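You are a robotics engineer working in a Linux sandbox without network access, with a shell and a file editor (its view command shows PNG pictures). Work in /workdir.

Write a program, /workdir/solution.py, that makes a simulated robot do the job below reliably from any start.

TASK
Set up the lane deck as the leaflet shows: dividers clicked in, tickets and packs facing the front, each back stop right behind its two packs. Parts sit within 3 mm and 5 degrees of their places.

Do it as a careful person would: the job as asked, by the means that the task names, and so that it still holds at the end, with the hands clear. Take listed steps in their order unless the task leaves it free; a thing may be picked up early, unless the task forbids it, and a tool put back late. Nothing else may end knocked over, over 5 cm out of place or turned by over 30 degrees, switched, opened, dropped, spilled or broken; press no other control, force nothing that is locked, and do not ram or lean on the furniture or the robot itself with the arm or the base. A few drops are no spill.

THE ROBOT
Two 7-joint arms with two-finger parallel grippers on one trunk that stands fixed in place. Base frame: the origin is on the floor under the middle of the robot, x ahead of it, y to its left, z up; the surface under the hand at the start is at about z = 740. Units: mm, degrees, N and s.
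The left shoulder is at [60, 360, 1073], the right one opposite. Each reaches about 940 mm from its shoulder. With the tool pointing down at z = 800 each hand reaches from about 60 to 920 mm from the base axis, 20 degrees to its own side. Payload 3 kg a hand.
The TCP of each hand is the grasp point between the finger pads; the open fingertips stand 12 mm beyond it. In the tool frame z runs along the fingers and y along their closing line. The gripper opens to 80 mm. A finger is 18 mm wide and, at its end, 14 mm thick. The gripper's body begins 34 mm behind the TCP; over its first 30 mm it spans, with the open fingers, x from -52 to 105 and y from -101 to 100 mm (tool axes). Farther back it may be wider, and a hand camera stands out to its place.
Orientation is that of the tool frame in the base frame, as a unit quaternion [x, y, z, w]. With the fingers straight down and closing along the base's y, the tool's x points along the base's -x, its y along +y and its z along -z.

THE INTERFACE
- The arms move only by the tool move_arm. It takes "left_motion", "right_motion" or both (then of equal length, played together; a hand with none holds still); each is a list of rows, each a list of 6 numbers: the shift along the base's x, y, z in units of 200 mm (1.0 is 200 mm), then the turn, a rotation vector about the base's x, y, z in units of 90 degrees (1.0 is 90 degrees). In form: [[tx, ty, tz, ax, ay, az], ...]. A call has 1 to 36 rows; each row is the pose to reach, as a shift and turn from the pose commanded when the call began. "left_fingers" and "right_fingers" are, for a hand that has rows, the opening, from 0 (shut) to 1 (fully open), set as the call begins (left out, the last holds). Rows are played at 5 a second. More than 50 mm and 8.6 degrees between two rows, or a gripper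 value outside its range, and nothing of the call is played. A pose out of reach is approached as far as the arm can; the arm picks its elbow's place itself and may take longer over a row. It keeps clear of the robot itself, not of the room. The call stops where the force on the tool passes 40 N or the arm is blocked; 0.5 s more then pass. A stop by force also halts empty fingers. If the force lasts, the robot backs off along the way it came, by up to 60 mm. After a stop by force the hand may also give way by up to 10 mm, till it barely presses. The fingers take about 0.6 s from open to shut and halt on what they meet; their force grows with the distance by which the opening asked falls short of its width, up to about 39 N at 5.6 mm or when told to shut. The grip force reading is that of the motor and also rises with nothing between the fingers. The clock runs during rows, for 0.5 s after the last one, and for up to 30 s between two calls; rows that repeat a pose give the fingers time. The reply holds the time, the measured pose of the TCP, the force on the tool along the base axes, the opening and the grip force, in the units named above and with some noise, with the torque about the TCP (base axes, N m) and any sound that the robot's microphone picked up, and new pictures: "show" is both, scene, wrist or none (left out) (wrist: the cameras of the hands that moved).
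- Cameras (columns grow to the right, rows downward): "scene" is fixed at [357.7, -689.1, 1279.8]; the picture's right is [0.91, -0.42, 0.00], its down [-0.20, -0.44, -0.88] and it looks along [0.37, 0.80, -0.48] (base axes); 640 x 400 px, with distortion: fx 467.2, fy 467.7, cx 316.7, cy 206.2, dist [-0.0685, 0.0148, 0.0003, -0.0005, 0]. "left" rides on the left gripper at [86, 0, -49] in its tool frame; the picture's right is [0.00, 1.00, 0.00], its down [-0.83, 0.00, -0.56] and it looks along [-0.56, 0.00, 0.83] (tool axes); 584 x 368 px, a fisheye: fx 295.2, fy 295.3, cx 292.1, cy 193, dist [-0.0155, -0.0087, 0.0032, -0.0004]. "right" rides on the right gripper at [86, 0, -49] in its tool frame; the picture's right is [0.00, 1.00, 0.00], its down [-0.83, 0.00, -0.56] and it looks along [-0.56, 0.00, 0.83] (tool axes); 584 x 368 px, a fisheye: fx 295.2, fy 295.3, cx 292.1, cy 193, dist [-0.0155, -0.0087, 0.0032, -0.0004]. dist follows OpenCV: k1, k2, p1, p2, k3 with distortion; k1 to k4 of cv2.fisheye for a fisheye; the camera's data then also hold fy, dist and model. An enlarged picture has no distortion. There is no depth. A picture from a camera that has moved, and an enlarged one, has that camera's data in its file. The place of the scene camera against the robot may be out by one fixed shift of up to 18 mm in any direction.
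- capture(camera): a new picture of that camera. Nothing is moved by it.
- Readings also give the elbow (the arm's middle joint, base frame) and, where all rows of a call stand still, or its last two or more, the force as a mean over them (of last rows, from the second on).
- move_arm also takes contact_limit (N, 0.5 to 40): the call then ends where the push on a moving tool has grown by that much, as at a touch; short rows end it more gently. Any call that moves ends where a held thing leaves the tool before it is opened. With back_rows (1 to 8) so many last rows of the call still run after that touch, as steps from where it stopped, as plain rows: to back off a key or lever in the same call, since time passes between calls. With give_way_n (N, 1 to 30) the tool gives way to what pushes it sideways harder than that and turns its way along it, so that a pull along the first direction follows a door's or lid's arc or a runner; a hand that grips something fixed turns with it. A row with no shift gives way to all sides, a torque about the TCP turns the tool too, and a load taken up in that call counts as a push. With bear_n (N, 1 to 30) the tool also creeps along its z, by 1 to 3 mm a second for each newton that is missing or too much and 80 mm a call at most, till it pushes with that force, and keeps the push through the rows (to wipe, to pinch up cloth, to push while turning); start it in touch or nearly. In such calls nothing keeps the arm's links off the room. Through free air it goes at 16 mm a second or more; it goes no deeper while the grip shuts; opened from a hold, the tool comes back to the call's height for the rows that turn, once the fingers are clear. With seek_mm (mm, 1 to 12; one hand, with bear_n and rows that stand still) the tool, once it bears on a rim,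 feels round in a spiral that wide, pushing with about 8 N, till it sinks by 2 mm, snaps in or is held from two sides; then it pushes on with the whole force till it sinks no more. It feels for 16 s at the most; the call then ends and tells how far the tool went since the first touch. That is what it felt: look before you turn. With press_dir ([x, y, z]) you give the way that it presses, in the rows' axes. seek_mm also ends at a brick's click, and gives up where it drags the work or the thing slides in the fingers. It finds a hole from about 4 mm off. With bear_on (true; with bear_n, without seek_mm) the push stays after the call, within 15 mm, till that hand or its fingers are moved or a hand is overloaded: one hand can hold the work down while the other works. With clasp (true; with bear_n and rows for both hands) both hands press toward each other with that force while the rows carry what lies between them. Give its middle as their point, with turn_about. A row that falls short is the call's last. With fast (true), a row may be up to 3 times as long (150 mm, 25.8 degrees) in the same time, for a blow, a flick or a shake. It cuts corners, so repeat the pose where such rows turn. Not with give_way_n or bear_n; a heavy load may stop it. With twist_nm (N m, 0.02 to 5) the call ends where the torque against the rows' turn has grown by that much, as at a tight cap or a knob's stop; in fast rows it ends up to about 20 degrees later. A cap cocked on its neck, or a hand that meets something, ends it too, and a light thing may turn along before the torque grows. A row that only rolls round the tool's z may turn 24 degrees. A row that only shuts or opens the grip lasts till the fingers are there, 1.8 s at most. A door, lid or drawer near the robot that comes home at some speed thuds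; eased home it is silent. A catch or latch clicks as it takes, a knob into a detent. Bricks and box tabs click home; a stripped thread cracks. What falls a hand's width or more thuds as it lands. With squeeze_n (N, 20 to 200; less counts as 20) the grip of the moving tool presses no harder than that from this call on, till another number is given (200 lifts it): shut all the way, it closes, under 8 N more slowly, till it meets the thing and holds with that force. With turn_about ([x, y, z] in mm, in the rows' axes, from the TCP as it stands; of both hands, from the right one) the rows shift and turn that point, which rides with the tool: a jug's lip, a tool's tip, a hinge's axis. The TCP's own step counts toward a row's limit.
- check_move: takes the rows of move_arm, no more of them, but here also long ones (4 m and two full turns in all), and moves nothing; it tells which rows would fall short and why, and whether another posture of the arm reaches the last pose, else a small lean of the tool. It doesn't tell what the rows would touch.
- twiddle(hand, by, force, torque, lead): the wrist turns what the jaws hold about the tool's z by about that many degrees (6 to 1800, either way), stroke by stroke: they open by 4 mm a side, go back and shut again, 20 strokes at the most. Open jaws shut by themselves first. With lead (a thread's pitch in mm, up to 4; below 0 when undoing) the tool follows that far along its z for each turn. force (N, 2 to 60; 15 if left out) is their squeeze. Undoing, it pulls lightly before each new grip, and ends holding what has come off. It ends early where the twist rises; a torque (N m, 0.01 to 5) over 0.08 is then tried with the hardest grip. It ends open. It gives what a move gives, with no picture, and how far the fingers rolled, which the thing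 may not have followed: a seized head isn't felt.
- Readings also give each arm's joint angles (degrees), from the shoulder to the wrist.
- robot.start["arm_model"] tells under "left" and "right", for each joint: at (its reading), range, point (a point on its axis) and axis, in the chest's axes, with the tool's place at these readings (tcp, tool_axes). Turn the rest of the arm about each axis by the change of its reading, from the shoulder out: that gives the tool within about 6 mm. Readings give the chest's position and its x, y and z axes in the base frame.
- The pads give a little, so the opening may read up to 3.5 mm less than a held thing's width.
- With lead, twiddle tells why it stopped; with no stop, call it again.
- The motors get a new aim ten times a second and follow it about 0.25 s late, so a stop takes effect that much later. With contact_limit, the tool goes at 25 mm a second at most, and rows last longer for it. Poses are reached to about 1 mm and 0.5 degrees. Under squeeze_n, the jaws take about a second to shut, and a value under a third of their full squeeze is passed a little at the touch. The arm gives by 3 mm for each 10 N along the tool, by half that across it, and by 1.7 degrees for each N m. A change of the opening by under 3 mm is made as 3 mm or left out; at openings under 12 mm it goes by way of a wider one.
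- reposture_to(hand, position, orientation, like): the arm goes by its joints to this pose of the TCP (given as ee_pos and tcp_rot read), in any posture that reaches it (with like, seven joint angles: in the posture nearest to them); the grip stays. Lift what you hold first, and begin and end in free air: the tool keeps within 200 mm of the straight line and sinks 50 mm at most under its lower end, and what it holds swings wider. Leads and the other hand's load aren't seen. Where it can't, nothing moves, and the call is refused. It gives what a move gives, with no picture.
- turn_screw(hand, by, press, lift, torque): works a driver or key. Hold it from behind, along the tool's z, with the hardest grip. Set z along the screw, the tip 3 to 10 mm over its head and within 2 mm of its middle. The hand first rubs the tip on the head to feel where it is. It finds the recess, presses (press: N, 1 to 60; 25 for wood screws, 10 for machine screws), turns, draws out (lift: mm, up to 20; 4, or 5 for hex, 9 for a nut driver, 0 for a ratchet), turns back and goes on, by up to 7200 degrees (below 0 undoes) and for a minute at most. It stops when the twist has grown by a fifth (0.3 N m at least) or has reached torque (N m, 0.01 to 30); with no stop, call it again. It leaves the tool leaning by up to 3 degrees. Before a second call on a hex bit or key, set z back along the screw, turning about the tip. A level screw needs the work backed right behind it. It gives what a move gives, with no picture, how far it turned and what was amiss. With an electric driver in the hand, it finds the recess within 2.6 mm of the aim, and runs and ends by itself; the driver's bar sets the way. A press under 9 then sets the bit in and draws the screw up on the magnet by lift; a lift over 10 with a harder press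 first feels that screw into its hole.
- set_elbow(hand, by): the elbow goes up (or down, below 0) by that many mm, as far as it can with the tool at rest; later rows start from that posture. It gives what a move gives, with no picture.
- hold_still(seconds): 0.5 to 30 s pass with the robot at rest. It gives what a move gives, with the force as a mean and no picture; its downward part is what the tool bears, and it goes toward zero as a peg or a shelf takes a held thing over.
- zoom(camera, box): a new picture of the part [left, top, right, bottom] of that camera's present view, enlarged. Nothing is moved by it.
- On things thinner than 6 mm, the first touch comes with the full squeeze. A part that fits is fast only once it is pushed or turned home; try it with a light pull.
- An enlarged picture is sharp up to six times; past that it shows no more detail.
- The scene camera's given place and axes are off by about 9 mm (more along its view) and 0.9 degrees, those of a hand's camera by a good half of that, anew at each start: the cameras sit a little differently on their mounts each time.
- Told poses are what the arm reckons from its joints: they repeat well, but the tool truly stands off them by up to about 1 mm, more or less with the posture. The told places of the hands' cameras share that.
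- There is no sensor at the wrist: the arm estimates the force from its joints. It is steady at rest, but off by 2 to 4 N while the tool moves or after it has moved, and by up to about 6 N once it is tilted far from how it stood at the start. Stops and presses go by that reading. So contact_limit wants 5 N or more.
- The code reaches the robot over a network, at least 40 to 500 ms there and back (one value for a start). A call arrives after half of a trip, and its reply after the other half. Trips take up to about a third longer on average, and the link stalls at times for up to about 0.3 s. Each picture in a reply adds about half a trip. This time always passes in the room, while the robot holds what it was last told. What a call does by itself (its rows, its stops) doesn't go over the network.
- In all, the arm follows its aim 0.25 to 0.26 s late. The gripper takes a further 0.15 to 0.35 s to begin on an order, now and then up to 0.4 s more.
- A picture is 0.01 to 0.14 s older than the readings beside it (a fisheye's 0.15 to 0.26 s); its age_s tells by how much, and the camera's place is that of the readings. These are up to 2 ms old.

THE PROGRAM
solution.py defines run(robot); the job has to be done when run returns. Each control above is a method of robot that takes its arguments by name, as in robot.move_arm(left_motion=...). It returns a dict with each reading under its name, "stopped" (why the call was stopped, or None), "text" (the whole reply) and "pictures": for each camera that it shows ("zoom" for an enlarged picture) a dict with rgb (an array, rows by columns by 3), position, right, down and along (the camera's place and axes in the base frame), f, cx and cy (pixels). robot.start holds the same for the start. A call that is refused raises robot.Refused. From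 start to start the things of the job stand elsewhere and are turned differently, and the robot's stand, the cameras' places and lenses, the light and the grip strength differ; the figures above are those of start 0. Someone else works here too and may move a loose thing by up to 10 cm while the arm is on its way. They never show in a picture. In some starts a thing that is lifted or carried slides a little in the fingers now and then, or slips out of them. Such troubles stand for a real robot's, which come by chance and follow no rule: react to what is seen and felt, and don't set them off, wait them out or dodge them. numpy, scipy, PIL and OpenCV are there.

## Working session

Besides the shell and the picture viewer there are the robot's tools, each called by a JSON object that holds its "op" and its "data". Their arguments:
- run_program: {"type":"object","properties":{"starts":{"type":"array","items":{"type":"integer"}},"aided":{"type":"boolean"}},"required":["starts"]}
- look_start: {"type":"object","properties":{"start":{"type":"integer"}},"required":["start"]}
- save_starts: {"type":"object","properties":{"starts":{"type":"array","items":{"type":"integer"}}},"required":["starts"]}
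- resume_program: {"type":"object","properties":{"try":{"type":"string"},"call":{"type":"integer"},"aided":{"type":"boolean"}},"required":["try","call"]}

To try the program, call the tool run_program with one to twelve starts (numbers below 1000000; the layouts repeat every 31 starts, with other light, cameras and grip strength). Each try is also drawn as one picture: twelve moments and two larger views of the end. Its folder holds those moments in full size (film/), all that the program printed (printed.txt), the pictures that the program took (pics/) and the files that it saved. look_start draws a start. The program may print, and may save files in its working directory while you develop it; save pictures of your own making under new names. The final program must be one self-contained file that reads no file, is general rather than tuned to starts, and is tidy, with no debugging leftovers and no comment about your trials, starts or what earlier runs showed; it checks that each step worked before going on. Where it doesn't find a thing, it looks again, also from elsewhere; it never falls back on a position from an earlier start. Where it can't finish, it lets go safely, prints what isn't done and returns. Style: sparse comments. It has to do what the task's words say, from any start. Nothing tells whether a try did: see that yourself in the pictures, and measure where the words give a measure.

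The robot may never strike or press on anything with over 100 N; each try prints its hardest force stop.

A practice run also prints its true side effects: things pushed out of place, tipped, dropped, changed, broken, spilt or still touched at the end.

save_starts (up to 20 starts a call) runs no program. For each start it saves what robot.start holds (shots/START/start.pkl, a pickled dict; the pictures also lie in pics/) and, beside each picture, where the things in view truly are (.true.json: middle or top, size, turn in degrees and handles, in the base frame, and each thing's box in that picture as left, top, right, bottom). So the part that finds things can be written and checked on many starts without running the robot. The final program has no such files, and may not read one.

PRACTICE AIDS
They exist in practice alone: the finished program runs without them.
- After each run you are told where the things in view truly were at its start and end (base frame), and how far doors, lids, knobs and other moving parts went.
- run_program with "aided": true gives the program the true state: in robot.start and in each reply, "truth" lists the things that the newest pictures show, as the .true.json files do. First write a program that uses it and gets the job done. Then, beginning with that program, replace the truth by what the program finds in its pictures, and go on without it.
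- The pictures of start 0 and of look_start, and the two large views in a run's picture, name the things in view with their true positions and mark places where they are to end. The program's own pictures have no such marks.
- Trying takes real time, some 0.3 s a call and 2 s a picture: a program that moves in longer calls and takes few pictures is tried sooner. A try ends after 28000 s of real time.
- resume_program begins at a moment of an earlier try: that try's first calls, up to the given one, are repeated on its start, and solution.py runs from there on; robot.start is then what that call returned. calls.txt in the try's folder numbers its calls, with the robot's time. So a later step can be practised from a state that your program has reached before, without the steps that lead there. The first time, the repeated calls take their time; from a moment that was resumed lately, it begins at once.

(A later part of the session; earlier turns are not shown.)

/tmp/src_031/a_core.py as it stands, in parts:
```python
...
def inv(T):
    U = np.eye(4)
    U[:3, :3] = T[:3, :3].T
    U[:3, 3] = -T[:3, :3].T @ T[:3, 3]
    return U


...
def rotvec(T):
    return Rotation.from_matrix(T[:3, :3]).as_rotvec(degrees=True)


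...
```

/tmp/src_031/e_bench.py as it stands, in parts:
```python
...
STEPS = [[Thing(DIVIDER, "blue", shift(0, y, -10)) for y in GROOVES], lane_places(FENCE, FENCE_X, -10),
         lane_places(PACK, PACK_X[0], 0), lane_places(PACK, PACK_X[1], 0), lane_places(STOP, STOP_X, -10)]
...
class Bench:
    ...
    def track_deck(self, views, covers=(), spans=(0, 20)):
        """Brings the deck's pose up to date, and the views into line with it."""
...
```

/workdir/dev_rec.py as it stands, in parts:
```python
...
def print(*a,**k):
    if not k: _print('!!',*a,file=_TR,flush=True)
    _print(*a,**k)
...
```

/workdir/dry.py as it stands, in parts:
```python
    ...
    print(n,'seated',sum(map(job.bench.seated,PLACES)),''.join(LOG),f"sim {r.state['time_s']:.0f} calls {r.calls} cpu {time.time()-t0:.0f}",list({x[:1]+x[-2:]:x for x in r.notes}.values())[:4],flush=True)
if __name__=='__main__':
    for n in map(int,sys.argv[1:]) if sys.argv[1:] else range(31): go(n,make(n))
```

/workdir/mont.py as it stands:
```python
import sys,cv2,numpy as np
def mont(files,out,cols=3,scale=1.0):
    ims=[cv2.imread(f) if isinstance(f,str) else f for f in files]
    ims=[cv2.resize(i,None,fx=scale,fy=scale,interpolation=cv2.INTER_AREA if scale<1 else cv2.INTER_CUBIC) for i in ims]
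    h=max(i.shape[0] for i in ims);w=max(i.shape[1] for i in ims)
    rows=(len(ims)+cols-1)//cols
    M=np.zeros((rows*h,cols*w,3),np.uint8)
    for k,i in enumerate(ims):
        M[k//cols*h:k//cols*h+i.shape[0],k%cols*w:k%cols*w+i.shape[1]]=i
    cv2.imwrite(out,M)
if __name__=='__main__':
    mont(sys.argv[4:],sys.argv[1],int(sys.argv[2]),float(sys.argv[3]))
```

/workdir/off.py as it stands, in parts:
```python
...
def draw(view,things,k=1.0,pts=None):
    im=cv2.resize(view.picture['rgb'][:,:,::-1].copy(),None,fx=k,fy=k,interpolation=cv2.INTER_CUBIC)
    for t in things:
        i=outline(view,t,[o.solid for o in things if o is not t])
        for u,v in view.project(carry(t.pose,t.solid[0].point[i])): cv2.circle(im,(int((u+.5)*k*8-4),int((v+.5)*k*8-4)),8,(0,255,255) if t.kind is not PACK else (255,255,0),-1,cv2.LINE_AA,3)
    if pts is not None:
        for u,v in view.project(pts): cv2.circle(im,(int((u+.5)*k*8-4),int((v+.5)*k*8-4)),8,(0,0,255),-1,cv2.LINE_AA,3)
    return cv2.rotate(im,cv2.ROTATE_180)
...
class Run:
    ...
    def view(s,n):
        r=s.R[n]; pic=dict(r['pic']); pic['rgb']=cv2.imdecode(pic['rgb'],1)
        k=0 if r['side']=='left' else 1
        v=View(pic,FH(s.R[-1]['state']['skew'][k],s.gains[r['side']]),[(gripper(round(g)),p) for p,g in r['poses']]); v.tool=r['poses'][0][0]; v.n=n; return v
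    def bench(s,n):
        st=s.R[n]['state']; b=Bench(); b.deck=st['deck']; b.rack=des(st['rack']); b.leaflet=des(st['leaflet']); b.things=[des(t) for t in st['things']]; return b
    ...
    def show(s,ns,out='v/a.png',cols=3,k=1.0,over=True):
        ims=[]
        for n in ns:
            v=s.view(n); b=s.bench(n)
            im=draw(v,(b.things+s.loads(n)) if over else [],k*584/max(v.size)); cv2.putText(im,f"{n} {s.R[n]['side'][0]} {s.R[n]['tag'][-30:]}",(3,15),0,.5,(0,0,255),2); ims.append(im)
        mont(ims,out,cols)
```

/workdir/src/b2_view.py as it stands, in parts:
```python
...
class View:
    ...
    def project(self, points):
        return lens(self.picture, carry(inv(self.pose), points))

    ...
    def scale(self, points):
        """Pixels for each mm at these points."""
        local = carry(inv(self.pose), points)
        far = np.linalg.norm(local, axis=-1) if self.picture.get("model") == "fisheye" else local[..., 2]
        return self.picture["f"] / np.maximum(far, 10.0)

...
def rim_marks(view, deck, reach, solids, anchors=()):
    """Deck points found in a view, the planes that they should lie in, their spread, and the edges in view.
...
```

```bash
cd /workdir && sed -n 355,478p runs/031_start184/trace.txt | cut -c1-190
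```

```text
      confirm orange pack views[162] True [ 1.1 -0.1  0.  -0.   0.  -0.1] 0.78 ERR [-2.   0.1 -0. ] y-1.0 tilt0
      confirm orange pack views[162, 161] True [-1.   0.  -0.  -0.  -0.   0.3] 0.88 ERR [-1.  -0.1 -0. ] y-0.7 tilt0
insert right <orange pack [-18.   0.  28.] h-90 u1.00> t=1461
  DROP <orange pack [ 628.5 -169.3  863. ] h-90 u1.00>
!! the orange pack slipped out of the right hand
search [627.7 -93.4 863.1] t=1476
    deck [ 0.1  0.4 -0.2] 0.85 [0.3, 0.6, 0.2, 0.5, 0.5]
  take_stock views[163, 164, 165, 166, 167] [ 437.7 -283.4] [817.7  96.6] t=1496
      confirm orange pack views[163, 164, 165, 166, 167] False [0. 0. 0. 0. 0. 0.] 0.0 ERR [27.  -0.2 -0.8] y-0.1 tilt0
    <back stop [742.6 186.9 788. ] h-85 u1.00>
    <back stop [782.5 191.5 788. ] h-84 u1.00>
    <back stop [822.7 195.6 788. ] h94 u1.00>
    <green pack [ 716.7 -368.9  768. ] h-84 u1.00>
    rack <rack [776.5 255.9 748. ] h-85 u1.00> missing ['orange pack'] seated 11
  survey t=1496
      deck [-0.5 -1.1  0.1] 0.75 [0.2, 0.1, 0.6, 0.1, 0.2, 0.4]
    take_stock views[168, 169, 170, 171, 172, 173] (360, -600) (1010, 620) True t=1537
        confirm orange pack views[168, 169, 170, 171, 172, 173] False [0. 0. 0. 0. 0. 0.] 0.0 ERR [26.5 -1.3 -0.8] y0.1 tilt0
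      <back stop [742.2 186.9 788. ] h-85 u1.00>
      <back stop [782.3 191.  788. ] h-84 u1.00>
      <back stop [823.  195.1 788. ] h94 u1.00>
      <green pack [ 716.8 -368.8  768. ] h-84 u1.00>
      <orange pack [ 533.8 -294.8  751.5] h-110 u0.00>
      rack <rack [776.5 255.9 748. ] h-85 u1.00> missing [] seated 11
pick <orange pack [ 533.8 -294.8  751.5] h-110 u0.00> <orange pack [-18.   0.  28.] h-90 u1.00> t=1537
      confirm orange pack views[174] True [-1.4  0.  -1.2  0.   0.3  0. ] 0.82 ERR [-0.9  0.8 -1.5] y-0.6 tilt90
  grasp right <orange pack [ 533.1 -293.2  751.5] h-111 u0.00> grip(w56 at[ 9.  -4.3 28. ] in[-0.5  0.9  0. ])  t=1564
      confirm orange pack views[175] True [ 0.8 -0.   1.1 -0.  -0.3 -0. ] 0.98 ERR [-0.1 -0.2 -1.5] y-0.3 tilt90
      confirm orange pack views[175, 174] True [-0.1 -0.  -0.4 -0.  -0.   0. ] 0.86 ERR [-0.4  0.1 -1.5] y-0.2 tilt90
hand_over right grip(w26 at[-13.7   0.   47.3] in[ 0.3  0.  -1. ]) t=1597
    elbow right [-2.0, 18.3, 35.2] [-2.0, 18.3, 35.2]
    inspect views[176, 177] [-0.6 -3.  -0.2  0.1  0.  -0. ] 0.83 ERR [-1.2 -0.5  0.5] y-0.0 tilt43
insert left <orange pack [-18.   0.  28.] h-90 u1.00> t=1625
    elbow right [-8.7, 2.2, 31.1] [-8.7, 2.2, 31.1]
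      deck [ 0.5  0.8 -0.1] 0.91 [0.3, 0.3]
      inspect views[178, 179] [ 0.9  0.  -1.2  0.2  0.   0. ] 0.81 ERR [-0.4 -0.9 -1.2] y-0.1 tilt1
    deck [ 0.2 -0.   0.1] 0.89 [0.3, 0.4]
    confirm orange pack views[180, 181] True [0.4 0.6 0.2 1.1 0.2 0.7] 0.72 ERR [ 0.4 -1.  -0.5] y0.7 tilt0
  CHECK orange pack 24.8 -0.4 0.0 0.7 NOT SEATED
push <orange pack [630.    9.1 795.2] h-89 u1.00> <orange pack [-18.   0.  28.] h-90 u1.00> t=1655
  ~ right   short 67.7 F [1.6, 2.4, 0.1] gap 80.0 row 1 (row 1: the arm would meet the other arm; short by 39.0 mm and 0.0 degrees)
  unwind t=1667
    ~ right   short 45.4 F [1.7, 2.0, -0.9] gap 80.0 row 1 (row 1: the arm would meet the other arm; short by 8.0 mm and 0.0 degrees)
!! the right hand did not get there
push <orange pack [630.    9.1 795.2] h-89 u1.00> <orange pack [-18.   0.  28.] h-90 u1.00> t=1668
  ~ right   short 64.8 F [1.3, 2.5, 0.4] gap 80.0 row 1 (row 1: the arm would meet the other arm; short by 38.0 mm and 0.0 degrees)
  unwind t=1674
    ~ right   short 43.7 F [1.4, 2.5, 0.4] gap 80.0 row 1 (row 1: the arm would meet the other arm; short by 9.0 mm and 0.0 degrees)
!! the right hand did not get there
push <orange pack [630.    9.1 795.2] h-89 u1.00> <orange pack [-18.   0.  28.] h-90 u1.00> t=1675
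  ~ right   short 63.0 F [1.2, 2.7, -0.2] gap 80.0 row 1 (row 1: the arm would meet the other arm; short by 39.0 mm and 0.0 degrees)
  unwind t=1681
    ~ right   short 41.8 F [1.1, 2.7, -0.2] gap 80.0 row 1 (row 1: the arm would meet the other arm; short by 8.0 mm and 0.0 degrees)
!! the right hand did not get there
push <orange pack [630.    9.1 795.2] h-89 u1.00> <orange pack [-18.   0.  28.] h-90 u1.00> t=1682
  ~ right   short 58.7 F [1.5, 1.3, -0.3] gap 80.0 row 1 (row 1: the arm would meet the other arm; short by 35.0 mm and 0.0 degrees)
  unwind t=1688
    ~ right   short 35.8 F [1.6, 2.0, -0.4] gap 80.0 row 1 (row 1: the arm would meet the other arm; short by 6.0 mm and 0.0 degrees)
!! the right hand did not get there
push <orange pack [630.    9.1 795.2] h-89 u1.00> <orange pack [-18.   0.  28.] h-90 u1.00> t=1692
    elbow right [54.5, -7.7, -26.0] [54.5, -7.7, -26.0]
      deck [-0.5  0.2 -0.1] 0.92 [0.3, 0.4]
      confirm orange pack views[182, 183] True [ 0.9 -0.7  1.1 -0.6 -0.4  0.4] 0.51 ERR [-1.  -1.   0.3] y0.4 tilt0
    CHECK orange pack -1.0 -0.9 0.0 0.4 seated
pick <green pack [ 716.8 -368.8  768. ] h-84 u1.00> <green pack [-18.  80.  28.] h-90 u1.00> t=1708
      elbow right [33.8, 20.1, -36.4] [19.5, 17.4, -22.1]
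      confirm green pack views[184] True [-0.9 -0.3 -0.   0.  -0.   0.3] 0.91 ERR [-0.6  0.  -0. ] y-0.9 tilt0
  grasp right <green pack [ 716.4 -368.   768. ] h-84 u1.00> grip(w26 at[ 0.  0. 47.] in[ 0.  0. -1.])  t=1714
      confirm green pack views[185] True [-0.8  0.5  0.   0.   0.   0. ] 0.81 ERR [-0.2  0.9 -0. ] y-0.9 tilt0
      confirm green pack views[185, 184] True [ 0.8 -0.2 -0.   0.  -0.   0.1] 0.86 ERR [-0.3  0.1 -0. ] y-0.7 tilt0
insert right <green pack [-18.  80.  28.] h-90 u1.00> t=1731
      deck [ 0.7 -0.1  0.1] 0.89 [0.2, 0.4]
      inspect views[186, 187] [ 0.8 -0.4 -1.7 -0.   0.1 -0.1] 0.79 ERR [-0.7 -0.1 -1.1] y-0.3 tilt1
    deck [ 0.2  0.  -0.1] 0.96 [0.2, 0.5]
    confirm green pack views[188, 189] True [ 0.1  0.3 -1.4 -0.1  0.5 -0.3] 0.72 ERR [ 0.4 -0.7 -1.9] y-0.3 tilt0
  CHECK green pack 23.8 -0.1 0.0 0.3 NOT SEATED
push <green pack [629.4  89.5 795.2] h-90 u1.00> <green pack [-18.  80.  28.] h-90 u1.00> t=1763
      deck [-0.2 -0.1  0. ] 0.94 [0.3, 0.5]
      confirm green pack views[190, 191] True [ 0.2  0.3 -0.6  0.3  0.6  0.2] 0.75 ERR [-0.1 -0.9 -1.4] y0.2 tilt0
    CHECK green pack 0.6 -0.2 0.0 0.2 seated
audit t=1780
    deck [ 0.5  0.1 -0.1] 0.95 [0.4, 0.5]
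    match orange price fence views[192, 193] 0.89 [-0.5 -0.2  0.3  0.6]
    match green price fence views[192, 193] 0.84 [-1.   0.2 -0.1  0.6]
    match violet price fence views[192, 193] 0.62 [-0.3  0.2  4.8  2.7]
    match violet pack views[192, 193] 0.76 [-2.7 -0.3  0.9  1.7]
    match orange pack views[192, 193] 0.66 [ 0.3 -1.   0.4  0.8]
    match green pack views[192, 193] 0.66 [-0.   0.3  1.2  0.5]
    match violet pack views[192, 193] 0.85 [-0.9 -0.9  0.8  0.7]
    match orange pack views[192, 193] 0.69 [-1.7 -0.4  0.5  0.3]
    match green pack views[192, 193] 0.79 [-0.5 -0.6  0.6  0.2]
review <violet price fence [555.8 -70.2 777.2] h-90 u1.00> <violet price fence [-68. -80.  10.] h-90 u1.00> t=1797
    elbow left [14.5, -46.9, 50.8] [38.9, -37.0, 15.7]
      deck [-2.6 -0.6 -0.2] 0.83 [0.1, 0.2]
      confirm violet price fence views[194, 195] True [-0.4  2.1 -0.  -1.4 -0.2  0.9] 0.72 ERR [-0.3 -0.1 -0.8] y0.6 tilt0
    CHECK violet price fence 2.7 0.5 -0.1 1.7 NOT SEATED
pick <violet price fence [555.7 -70.1 777.2] h-89 u1.00> <violet price fence [-68. -80.  10.] h-90 u1.00> t=1806
      confirm violet price fence views[196] True [-0.3  0.8  0.  -1.2 -0.1  2.3] 0.85 ERR [ 0.9  0.2 -0.8] y2.9 tilt0
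!! no hand can get at the violet price fence
search [556.9 -69.8 777.2] t=1810
    elbow left [44.2, -55.1, -54.6] [-7.4, -31.5, -9.9]
    deck [ 1.8  0.7 -0.1] 0.84 [0.3, 0.2, 0.5, 0.2, 0.7]
  take_stock views[197, 198, 199, 200, 201] [ 366.9 -259.8] [746.9 120.2] t=1834
    <back stop [742.2 186.9 788. ] h-85 u1.00>
    <back stop [782.3 191.  788. ] h-84 u1.00>
    <back stop [823.  195.1 788. ] h94 u1.00>
    <violet price fence [556.2 -70.  777.1] h-89 u0.99>
    rack <rack [776.5 255.9 748. ] h-85 u1.00> missing [] seated 12
pick <violet price fence [556.2 -70.  777.1] h-89 u0.99> <violet price fence [-68. -80.  10.] h-90 u1.00> t=1834
      confirm violet price fence views[202] True [-0.6  1.2  0.2  2.6 -0.3  2.1] 0.67 ERR [ 0.5  0.7 -0.8] y2.6 tilt0
!! no hand can get at the violet price fence
search [556.5 -69.3 777.2] t=1840
    deck [0.4 0.1 0. ] 0.83 [0.2, 0.2, 0.4, 0.1, 0.6]
  take_stock views[203, 204, 205, 206, 207] [ 366.5 -259.3] [746.5 120.7] t=1858
    <back stop [742.2 186.9 788. ] h-85 u1.00>
    <back stop [782.3 191.  788. ] h-84 u1.00>
    <back stop [823.  195.1 788. ] h94 u1.00>
    <violet price fence [556.2 -70.  777.1] h-89 u0.99>
    rack <rack [776.5 255.9 748. ] h-85 u1.00> missing [] seated 12
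pick <violet price fence [556.2 -70.  777.1] h-89 u0.99> <violet price fence [-68. -80.  10.] h-90 u1.00> t=1858
      confirm violet price fence views[208] True [-0.5  1.3  0.2  2.4 -0.2  1.5] 0.71 ERR [ 0.6  0.6 -0.8] y2.2 tilt0
!! no hand can get at the violet price fence
search [556.6 -69.4 777.2] t=1864
    deck [-0.1  0.  -0.1] 0.83 [0.2, 0.3, 0.4, 0.3, 0.6]
```

```bash
cd /workdir && cat > t45.py <<'E'
from off import *
R=Run('031_start184')
R.show([192,193,194,195],cols=2,k=1.3)
b=R.bench(194)
for ns in ([194,195],[194],[195]):
    b=R.bench(194); d0=b.deck.copy(); vs=[R.view(n) for n in ns]
    b.track_deck(vs); T=inv(d0)@b.deck; print(ns,T[:3,3],rotvec(T))
    anchors=[t.place for t in b.things if t.place in STEPS[0]]
    for v in vs:
        m=rim_marks(v,b.deck,1.2,[t.solid for t in b.things if t.place not in anchors],anchors)
        J=(inv(v.pose)@b.deck)[:3,:3]
        g=(m[1]@J)/m[2][:,None]; print(len(m[0]),m[3],'info',np.sqrt((g**2).sum(0)))
E
python3 t45.py
```

```text
[194, 195] [-2.57 -0.62  0.  ] [ 0.    0.   -0.17]
41 53 info [4.28 7.65 4.63]
25 29 info [12.19  8.5  18.45]
[194] [-0.17 -0.13  0.  ] [ 0.    0.   -0.31]
44 53 info [4.18 7.73 5.07]
[195] [-1.55 -1.33  0.  ] [ 0.    0.   -0.03]
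24 29 info [12.56  7.12 19.01]
```

View /workdir/v/a.png

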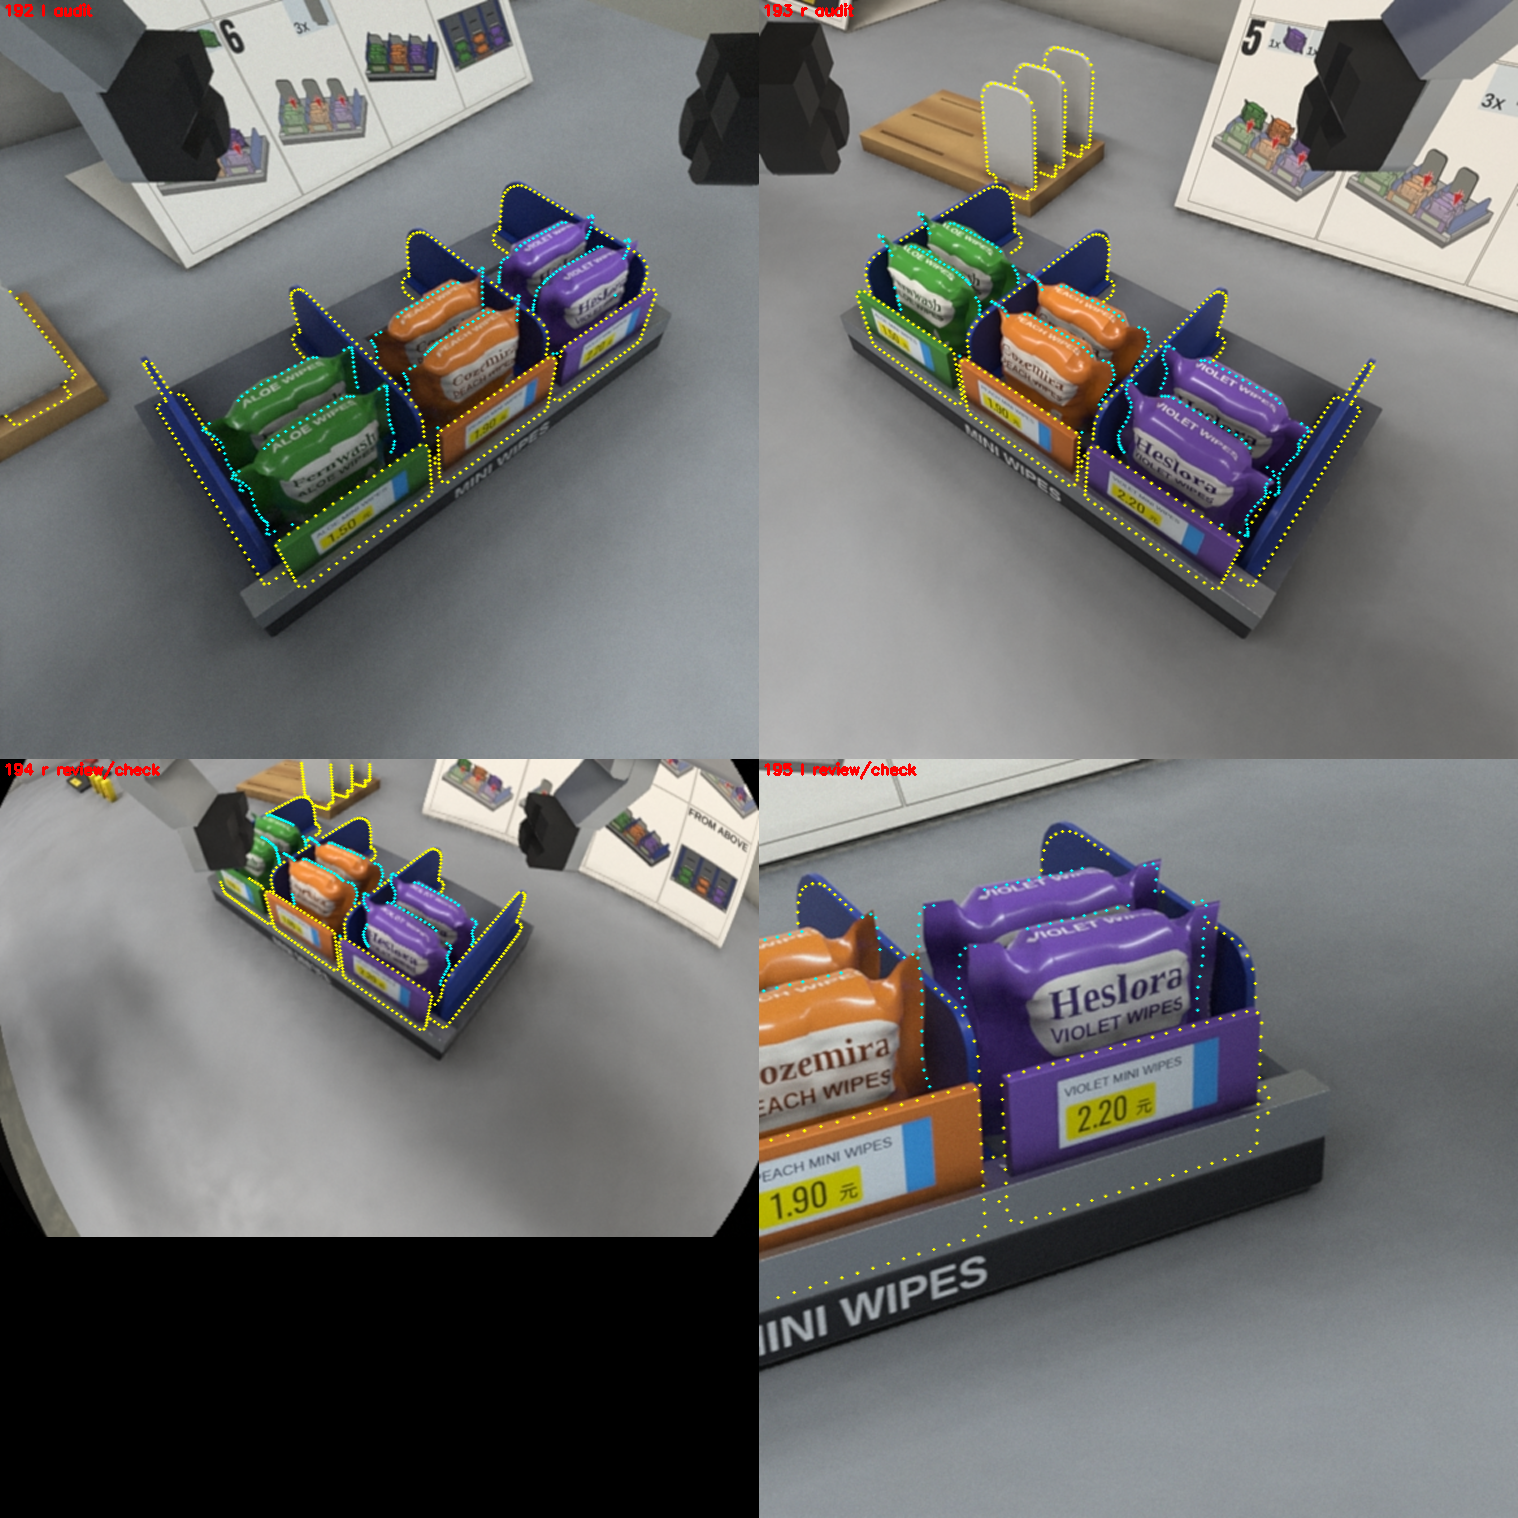

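```bash
cd /workdir && grep -n "DROP\|!!" runs/031_start175/trace.txt | cut -c1-150; n=$(grep -n "DROP <back" runs/031_start175/trace.txt | tail -1 | cut -d: -f1); sed -n "$((n-2)),\$p" runs/031_start175/trace.txt | grep -v "rack <rack\|confirm.*False.*ERR \[ *-\?[0-9]\{3\}" | cut -c1-170 | head -110
```

```text
283:  DROP <back stop [669.  120.3 909.5] h-85 u1.00>
284:!! the back stop slipped out of the left hand
296:!! the back stop first had to be drawn clear
317:!! the green pack is not to be found
336:!! the green pack is not to be found
356:!! the green pack is not to be found
382:!! the green pack is not where it was
405:!! the green pack is not where it was
416:!! no hand can get at the green pack
438:!! no hand can get at the green pack
450:!! no hand can get at the green pack
465:!! no hand can get at the green pack
480:!! no hand can get at the green pack
481:!! Not in place: green pack, green pack, back stop, back stop
482:!! real 2159 sim 1669.7 looks 233
      confirm back stop views[141, 140] True [-1.4 -0.8 -0.   0.2 -0.   0.6] 0.76 ERR [-0.9  0.6 -0. ] y-0.0 tilt0
insert left <back stop [ 0.  0. 32.] h-90 u1.00> t=1021
  DROP <back stop [669.  120.3 909.5] h-85 u1.00>
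!! the back stop slipped out of the left hand
search [623.8  88.6 906. ] t=1030
    deck [ 0.2 -0.4 -0. ] 0.77 [0.0, 0.2, 0.2, 0.3, 0.3]
  take_stock views[142, 143, 144, 145, 146] [ 433.8 -101.4] [813.8 278.6] t=1053
      confirm back stop views[142, 143, 144, 145, 146] False [0. 0. 0. 0. 0. 0.] 0.38 ERR [ -6.4 -77.   -3.5] y6.9 tilt33
      confirm back stop views[142, 143, 144, 145, 146] False [0. 0. 0. 0. 0. 0.] 0.4 ERR [-6.3  3.  -3.5] y6.9 tilt33
    <back stop [815.5 230.  788.3] h114 u1.00>
    <back stop [628.7 136.8 803.7] h-97 u0.83>
pick <back stop [628.7 136.8 803.7] h-97 u0.83> <back stop [ 0.  0. 32.] h-90 u1.00> t=1053
      confirm back stop views[147] True [-0.5  1.  -0.5  0.1  0.4  0.6] 0.78 ERR [-0.3 -0.1  0.7] y0.6 tilt33
  ~ left   short 2.6 F [3.6, 0.0, 2.3] gap 0.0
!! the back stop first had to be drawn clear
search [654.7 136.8 803.7] t=1079
    elbow left [49.2, 16.1, -22.4] [49.2, 16.2, -22.4]
    deck [-0.3 -0.2  0.2] 0.8 [0.2, 0.4, 0.1, 0.2, 0.2]
  take_stock views[148, 149, 150, 151, 152] [464.7 -53.2] [844.7 326.8] t=1095
      confirm back stop views[149, 148, 152, 151, 150] False [0. 0. 0. 0. 0. 0.] 0.24 ERR [30.2  0.7  3.7] y1.8 tilt42
      confirm green pack views[148, 149, 150, 151, 152] False [0. 0. 0. 0. 0. 0.] 0.13 ERR [ 9.2 -0.2 -1.5] y0.1 tilt18
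      confirm back stop views[148, 149, 150, 151, 152] False [0. 0. 0. 0. 0. 0.] 0.35 ERR [ -0.7 -76.2  -0.5] y8.1 tilt42
      confirm back stop views[148, 149, 150, 151, 152] False [0. 0. 0. 0. 0. 0.] 0.22 ERR [-0.8  3.8 -0.5] y8.1 tilt42
    <back stop [816.2 228.9 788.3] h115 u1.00>
    <back stop [627.6 136.  798.1] h81 u0.64>
  survey t=1095
      elbow left [28.4, 17.0, -28.1] [28.4, 17.0, -28.1]
      elbow left [21.2, -8.2, -33.1] [21.2, -8.2, -33.1]
      deck [-0.3 -1.  -0. ] 0.74 [0.1, 0.1, 0.4, 0.1, 0.1, 0.3]
    take_stock views[153, 154, 155, 156, 157, 158] (360, -600) (1010, 620) True t=1148
        confirm green pack views[153, 154, 155, 156, 157, 158] False [0. 0. 0. 0. 0. 0.] 0.14 ERR [ 8.9 -1.2 -1.5] y0.1 tilt18
      <back stop [817.2 227.3 788.3] h114 u1.00>
      <back stop [627.5 135.1 798.1] h85 u0.64>
!! the green pack is not to be found
search [623.1  58.9 767.5] t=1148
    elbow left [10.7, 19.3, 26.8] [10.7, 19.3, 26.8]
    elbow left [2.3, 38.8, 33.7] [9.8, 36.3, 23.0]
    elbow left [4.0, 2.1, 26.0] [4.0, 2.1, 26.0]
    elbow left [-6.4, 13.6, 26.3] [-6.4, 13.5, 26.3]
    deck [ 0.2  1.1 -0.1] 0.81 [0.2, 0.2, 0.1, 0.2, 0.3]
  take_stock views[159, 160, 161, 162, 163] [ 433.1 -131.1] [813.1 248.9] t=1184
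      confirm green pack views[159, 160, 161, 162, 163] False [0. 0. 0. 0. 0. 0.] 0.11 ERR [ 9.2  0.  -1.5] y0.0 tilt18
    <back stop [817.2 227.3 788.3] h114 u1.00>
    <back stop [626.4 136.  798.1] h78 u0.64>
  survey t=1184
      deck [-0.1 -1.3  0. ] 0.74 [0.0, 0.1, 0.4, 0.2, 0.1, 0.3]
    take_stock views[164, 165, 166, 167, 168, 169] (360, -600) (1010, 620) True t=1223
        confirm green pack views[164, 165, 166, 167, 168, 169] False [0. 0. 0. 0. 0. 0.] 0.15 ERR [ 9.  -1.3 -1.5] y0.0 tilt18
      <back stop [817.3 227.4 788.3] h113 u1.00>
      <back stop [627.5 135.  798.1] h84 u0.64>
!! the green pack is not to be found
search [623.1  58.7 767.5] t=1223
    elbow left [10.6, 19.2, 27.0] [10.6, 19.2, 27.0]
    elbow left [2.6, 38.7, 33.3] [9.6, 36.4, 23.3]
    elbow left [3.7, 2.1, 26.3] [3.7, 2.1, 26.3]
    elbow left [-6.7, 13.5, 26.5] [-6.6, 13.5, 26.5]
    deck [ 0.2  1.3 -0. ] 0.81 [0.3, 0.2, 0.1, 0.2, 0.2]
  take_stock views[170, 171, 172, 173, 174] [ 433.1 -131.3] [813.1 248.7] t=1260
      confirm green pack views[170, 171, 172, 173, 174] False [0. 0. 0. 0. 0. 0.] 0.13 ERR [ 9.3  0.  -1.5] y-0.0 tilt18
    <back stop [817.3 227.4 788.3] h113 u1.00>
    <back stop [626.2 136.1 798.1] h78 u0.64>
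  survey t=1260
      elbow right [-3.9, 20.0, 21.5] [-3.9, 20.0, 21.5]
      deck [-0.2 -1.3  0.1] 0.75 [0.2, 0.1, 0.5, 0.2, 0.1, 0.2]
    take_stock views[175, 176, 177, 178, 179, 180] (360, -600) (1010, 620) True t=1304
        confirm green pack views[175, 176, 177, 178, 179, 180] False [0. 0. 0. 0. 0. 0.] 0.14 ERR [ 9.  -1.3 -1.5] y0.1 tilt18
      <back stop [817.5 227.2 788.3] h113 u1.00>
      <back stop [627.5 135.  798.1] h84 u0.64>
!! the green pack is not to be found
search [623.1  58.7 767.5] t=1304
    elbow left [10.9, 19.3, 26.6] [10.8, 19.2, 26.6]
    elbow left [2.9, 38.6, 32.9] [9.3, 36.4, 23.7]
    elbow left [3.0, 2.2, 27.0] [3.0, 2.2, 27.0]
    elbow left [-7.3, 13.4, 27.2] [-7.3, 13.4, 27.2]
    deck [ 0.3  1.4 -0. ] 0.8 [0.2, 0.2, 0.1, 0.2, 0.3]
  take_stock views[181, 182, 183, 184, 185] [ 433.1 -131.3] [813.1 248.7] t=1338
      confirm back stop views[184, 185, 183, 182] False [0. 0. 0. 0. 0. 0.] 0.5 ERR [ 3.8  0.4 -1.9] y1.7 tilt42
      confirm green pack views[181, 182, 183, 184, 185] False [0. 0. 0. 0. 0. 0.] 0.09 ERR [ 9.3  0.1 -1.5] y0.1 tilt18
    <back stop [817.5 227.2 788.3] h113 u1.00>
    <back stop [627.8 136.4 798.1] h84 u0.64>
  survey t=1338
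      elbow right [-12.2, 21.2, 31.5] [-12.2, 21.1, 31.5]
      elbow right [-24.2, -9.9, 25.5] [-24.2, -9.9, 25.5]
      elbow right [-25.6, 20.2, 29.7] [-25.6, 20.1, 29.7]
      deck [-0.5 -1.2 -0. ] 0.74 [0.1, 0.1, 0.4, 0.2, 0.1, 0.3]
    take_stock views[186, 187, 188, 189, 190, 191] (360, -600) (1010, 620) True t=1380
        confirm green pack views[186, 187, 188, 189, 190, 191] False [0. 0. 0. 0. 0. 0.] 0.14 ERR [ 8.9 -1.1 -1.5] y0.0 tilt18
      <back stop [817.1 227.3 788.3] h113 u1.00>
      <back stop [627.4 135.  798.1] h84 u0.64>
      <green pack [595.5 128.8 790. ] h-92 u0.99>
pick <green pack [595.5 128.8 790. ] h-92 u0.99> <green pack [-18.  80.  28.] h-90 u1.00> t=1380
      confirm green pack views[192] False [0. 0. 0. 0. 0. 0.] 0.37 ERR [ -0.5 -11.2  -7. ] y-2.3 tilt18
!! the green pack is not where it was
search [595.5 128.8 790. ] t=1394
    deck [0.5 0.9 0.1] 0.77 [0.1, 0.3, 0.1, 0.2, 0.2]
  take_stock views[193, 194, 195, 196, 197] [405.5 -61.2] [785.5 318.8] t=1418
      confirm back stop views[197, 196, 194, 193, 195] False [0. 0. 0. 0. 0. 0.] 0.48 ERR [ 3.7 -0.1 -1.9] y2.6 tilt42
      confirm green pack views[193, 194, 195, 196, 197] False [0. 0. 0. 0. 0. 0.] 0.12 ERR [ 9.2 -0.2 -1.5] y0.1 tilt18
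      confirm back stop views[193, 194, 195, 196, 197] False [0. 0. 0. 0. 0. 0.] 0.25 ERR [ -0.6 -76.2  -0.5] y8.1 tilt42
      confirm back stop views[193, 194, 195, 196, 197] False [0. 0. 0. 0. 0. 0.] 0.29 ERR [-0.8  3.8 -0.5] y8.1 tilt42
    <back stop [817.1 227.3 788.3] h113 u1.00>
    <back stop [623.1 136.6 800.7] h82 u0.74>
  survey t=1418
      elbow right [-6.8, 20.5, 25.2] [-6.9, 20.5, 25.2]
      elbow right [-18.8, 19.3, 22.1] [-18.8, 19.2, 22.1]
      deck [-0.3 -1.1 -0.1] 0.74 [0.2, 0.1, 0.5, 0.1, 0.1, 0.3]
    take_stock views[198, 199, 200, 201, 202, 203] (360, -600) (1010, 620) True t=1468
        confirm green pack views[198, 199, 200, 201, 202, 203] False [0. 0. 0. 0. 0. 0.] 0.2 ERR [ 8.9 -1.3 -1.5] y0.1 tilt18
      <back stop [817.2 227.2 788.3] h114 u1.00>
      <back stop [622.6 135.1 800.7] h82 u0.74>
```

```bash
cd /workdir && cat > t45.py <<'E'
from off import *
def crop(R,n,pt,half=110,size=480,over=True):
    v=R.view(n); b=R.bench(min(n+6,len(R.R)-1))
    uv=v.project(np.array(pt,float)); s=v.scale(np.array(pt,float)); k=size/(2*half*s)
    im=draw(v,b.things if over else [],k); im=cv2.rotate(im,cv2.ROTATE_180)
    im=cv2.getRectSubPix(im,(size,size),tuple(map(float,uv*k))); im=cv2.rotate(im,cv2.ROTATE_180); cv2.putText(im,str(n),(3,15),0,.5,(0,0,255),2); return im
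if __name__=='__main__':
    R=Run(sys.argv[1]); pt=eval(sys.argv[2]); ns=eval(sys.argv[3])
    mont([crop(R,n,pt,over=False) for n in ns],'v/a.png',3)
E
python3 t45.py 031_start175 "(615,135,795)" "[143,145,146,149,151,152]"
```

```text
(no output)
```

View /workdir/v/a.png

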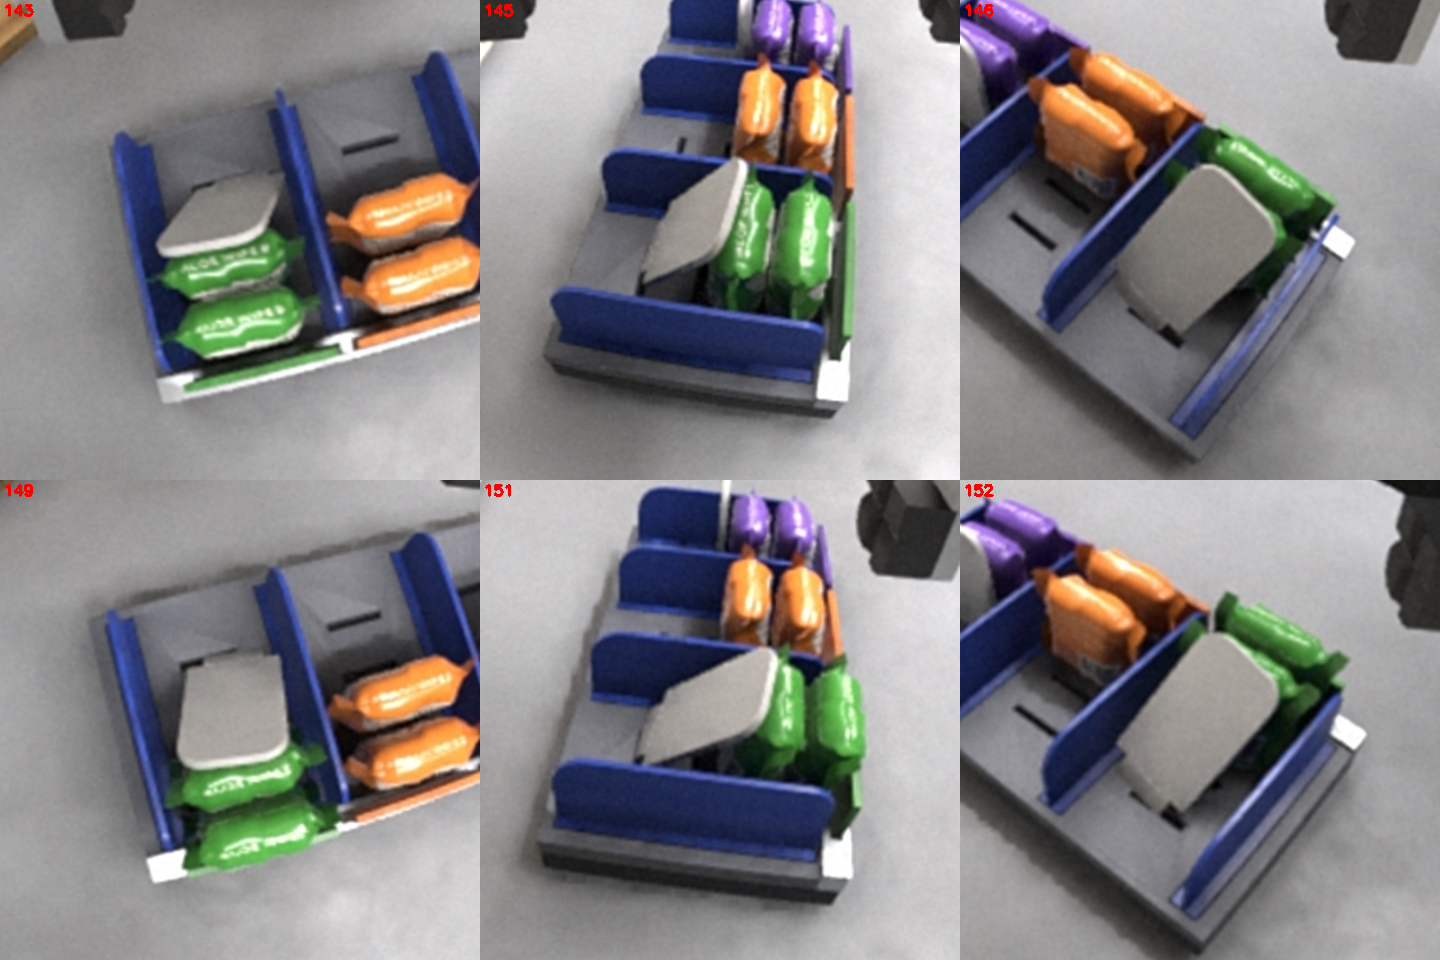

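```bash
cd /workdir && for s in 179 185 180; do echo == $s; grep -n "DROP\|!!" runs/031_start$s/trace.txt | cut -c1-150 | awk -F: '{k=$2; if(k!=p) print; p=k}' | head -30; done
```

```text
== 179
45:  DROP <divider [623.7  96.4 861. ] h-0 u1.00>
46:!! the divider slipped out of the left hand
130:  DROP <violet price fence [656.4 213.7 846.3] h-100 u1.00>
131:!! the violet price fence slipped out of the left hand
175:  DROP <green price fence [643.7 195.4 863.4] h-98 u1.00>
176:!! the green price fence slipped out of the left hand
218:!! the violet price fence slipped out of the left hand
244:!! the left hand missed the violet price fence
358:  DROP <violet pack [ 631.7 -214.   850. ] h-88 u1.00>
359:!! the violet pack slipped out of the right hand
406:  DROP <green pack [629.8  66.7 886.6] h-90 u1.00>
407:!! the green pack slipped out of the right hand
423:!! the green pack first had to be drawn clear
457:!! the deck does not show where it was
511:!! the green price fence is not where it was
542:!! the violet price fence is not where it was
586:!! Not in place: violet pack, orange pack, green pack, violet pack, orange pack, green pack, back stop, back stop, back stop
587:!! real 2877 sim 2020.4 looks 234
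== 185
62:  DROP <divider [661.8 118.8 836.2] h2 u1.00>
63:!! the divider slipped out of the left hand
199:  DROP <green pack [696.  -86.8 874.5] h-124 u1.00>
200:!! the green pack slipped out of the right hand
219:!! the green pack first had to be drawn clear
243:  DROP <violet pack [619.6 -69.4 843.8] h-88 u0.95>
244:!! the violet pack slipped out of the left hand
264:!! the right hand missed the violet pack
286:!! the right hand missed the green pack
305:!! the left hand missed the green pack
324:!! the right hand missed the green pack
343:!! the left hand missed the green pack
363:!! the right hand missed the green pack
442:!! the left hand missed the green pack
464:!! the right hand missed the green pack
465:!! Not in place: violet pack, green pack, violet pack, orange pack, green pack, back stop, back stop, back stop
466:!! real 1957 sim 1428.2 looks 178
== 180
30:!! the divider slipped out of the left hand
61:  DROP <divider [666.7 -85.8 856.6] h-1 u1.00>
62:!! the divider slipped out of the left hand
231:!! Not in place: divider, divider, divider, violet price fence, orange price fence, green price fence, violet pack, orange pack, green pack, viole
232:!! real 964 sim 787.9 looks 75
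```

```bash
cd /workdir && sed -n 197,290p runs/031_start185/trace.txt | grep -v "rack <rack\|confirm.*False\|<back stop\|elbow" | cut -c1-170; python3 t45.py 031_start185 "(650,-60,790)" "[93,95,96,110,112,113]"
```

```text
      confirm green pack views[97, 96] True [ 1.5 -0.3  0.  -0.   0.  -0. ] 0.9 ERR [-0.8  1.   0. ] y-0.8 tilt0
insert right <green pack [-46.  80.  28.] h-90 u1.00> t=738
  DROP <green pack [696.  -86.8 874.5] h-124 u1.00>
!! the green pack slipped out of the right hand
search [661.8 -12.4 883.8] t=751
    deck [-0.9  0.  -0.3] 0.77 [0.4, 0.2, 0.6, 0.5, 0.5]
  take_stock views[98, 99, 100, 101, 102] [ 471.8 -202.4] [851.8 177.6] t=769
    <violet pack [ 812.  -121.7  768. ] h-73 u1.00>
    <orange pack [ 710.5 -205.5  768. ] h-91 u1.00>
    <green pack [ 647.9 -249.3  768. ] h-68 u1.00>
    <green pack [679.8 -78.8 779. ] h0 u-0.00>
pick <green pack [679.8 -78.8 779. ] h0 u-0.00> <green pack [-46.  80.  28.] h-90 u1.00> t=769
      confirm green pack views[103] True [-1.7  0.   0.4 -0.  -0.1 -0. ] 0.62 ERR [-1.9 -0.2 -2. ] y0.3 tilt90
  ~ right stopped in row 20 (right hand): the force on the tool changed by as mu  short 6.9 F [1.1, 2.8, 1.3] gap 0.0
  ~ right stopped in row 13 (right hand): the force on the tool passed its limit  short 11.9 F [-2.3, 1.6, 3.3] gap 0.0
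!! the green pack first had to be drawn clear
search [728.1 -79.4 779. ] t=814
    deck [0.4 0.3 0. ] 0.84 [0.4, 0.1, 0.4, 0.1]
  take_stock views[104, 105, 106, 107] [ 538.1 -269.4] [918.1 110.6] t=830
    <violet pack [ 811.8 -121.7  768. ] h-73 u1.00>
    <orange pack [ 710.2 -205.5  768. ] h-91 u1.00>
    <green pack [ 647.9 -249.4  768. ] h-68 u1.00>
    <violet pack [617.8 -69.5 798.6] h-91 u0.95>
    <green pack [714.4 -79.2 779. ] h0 u-0.00>
pick <violet pack [617.8 -69.5 798.6] h-91 u0.95> <violet pack [-46. -80.  28.] h-90 u1.00> t=830
      confirm violet pack views[108] True [-0.5  2.  -0.6  0.2  1.2  3.6] 0.84 ERR [0.8 0.4 1.6] y3.2 tilt19
  grasp left <violet pack [619.8 -69.6 798.6] h-87 u0.95> grip(w26 at[ 0.  0. 47.] in[ 0.  0. -1.])  t=862
      confirm violet pack views[109] True [-0.2 -0.7  0.2 -0.1 -0.8 -2.4] 0.82 ERR [0.1 1.  1.6] y0.6 tilt19
      confirm violet pack views[109, 108] True [ 0.2  0.3 -0.1  0.1  0.6  1.8] 0.84 ERR [0.5 0.4 1.6] y2.5 tilt19
insert left <violet pack [-46. -80.  28.] h-90 u1.00> t=887
  DROP <violet pack [619.6 -69.4 843.8] h-88 u0.95>
!! the violet pack slipped out of the left hand
search [609.9 -68.5 874.2] t=893
    deck [ 0.5 -0.5  0.3] 0.76 [0.3, 0.2, 0.2, 0.3, 0.3]
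  take_stock views[110, 111, 112, 113, 114] [ 419.9 -258.5] [799.9 121.5] t=918
    <violet pack [ 811.8 -121.7  768. ] h-73 u1.00>
    <orange pack [ 710.6 -205.6  768. ] h-91 u1.00>
    <green pack [ 647.8 -249.8  768. ] h-67 u1.00>
    <green pack [714.9 -79.3 779. ] h0 u-0.00>
    <violet pack [649.6 -67.4 798.2] h-86 u-0.89>
pick <violet pack [649.6 -67.4 798.2] h-86 u-0.89> <violet pack [-46. -80.  28.] h-90 u1.00> t=918
      confirm violet pack views[115] True [ 1.2  2.7  1.3 -2.7 -2.3  7. ] 0.51 ERR [-8.5  1.3  4.2] y-43.0 tilt66
  grasp right <violet pack [645.5 -67.7 798.2] h-94 u-0.89> grip(w26 at[-2.3  0.   8.7] in[-0.3  0.   1. ])  t=953
      confirm violet pack views[116] True [-5.3  0.2 -2.   0.9  0.8 -2.4] 0.44 ERR [-7.3  6.4  4.2] y-40.3 tilt66
!! the right hand missed the violet pack
search [646.7 -62.6 798.2] t=974
    deck [-0.3  0.3 -0.1] 0.87 [0.3, 0.2, 0.2, 0.2, 0.3]
  take_stock views[117, 118, 119, 120, 121] [ 456.7 -252.6] [836.7 127.4] t=993
    <violet pack [ 812.  -121.6  768. ] h-73 u1.00>
    <orange pack [ 710.3 -205.4  768. ] h-92 u1.00>
    <green pack [ 648.1 -249.7  768. ] h-68 u1.00>
    <green pack [715.  -79.1 779. ] h0 u-0.00>
    <violet pack [624.  -71.  787.5] h-80 u-0.74>
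pick <green pack [715.  -79.1 779. ] h0 u-0.00> <green pack [-46.  80.  28.] h-90 u1.00> t=993
      confirm green pack views[122] True [-1.8  0.   0.1  0.  -0.1 -0. ] 0.81 ERR [-1.8  0.8 -2. ] y0.1 tilt90
  grasp right <green pack [713.2 -79.2 779. ] h0 u-0.00> grip(w72 at[ 0.  3. 22.] in[ 0. -1.  0.])  t=1025
      confirm green pack views[123] True [ 1.4  0.  -1.6  0.   0.1 -0. ] 0.76 ERR [-0.3  2.4 -2. ] y0.2 tilt90
      confirm green pack views[123, 122] True [-0.9  0.   1.3  0.   0.  -0. ] 0.7 ERR [-1.2  1.2 -2. ] y0.2 tilt90
    ~ right stopped in row 16 (right hand): the force on the tool changed by as mu  short 24.1 F [-0.6, 1.0, 2.6] gap 79.5
!! the right hand missed the green pack
search [713.8 -78.8 779. ] t=1038
    deck [-0.1  0.2 -0. ] 0.84 [0.4, 0.1, 0.3, 0.2]
  take_stock views[124, 125, 126, 127] [ 523.8 -268.8] [903.8 111.2] t=1054
```

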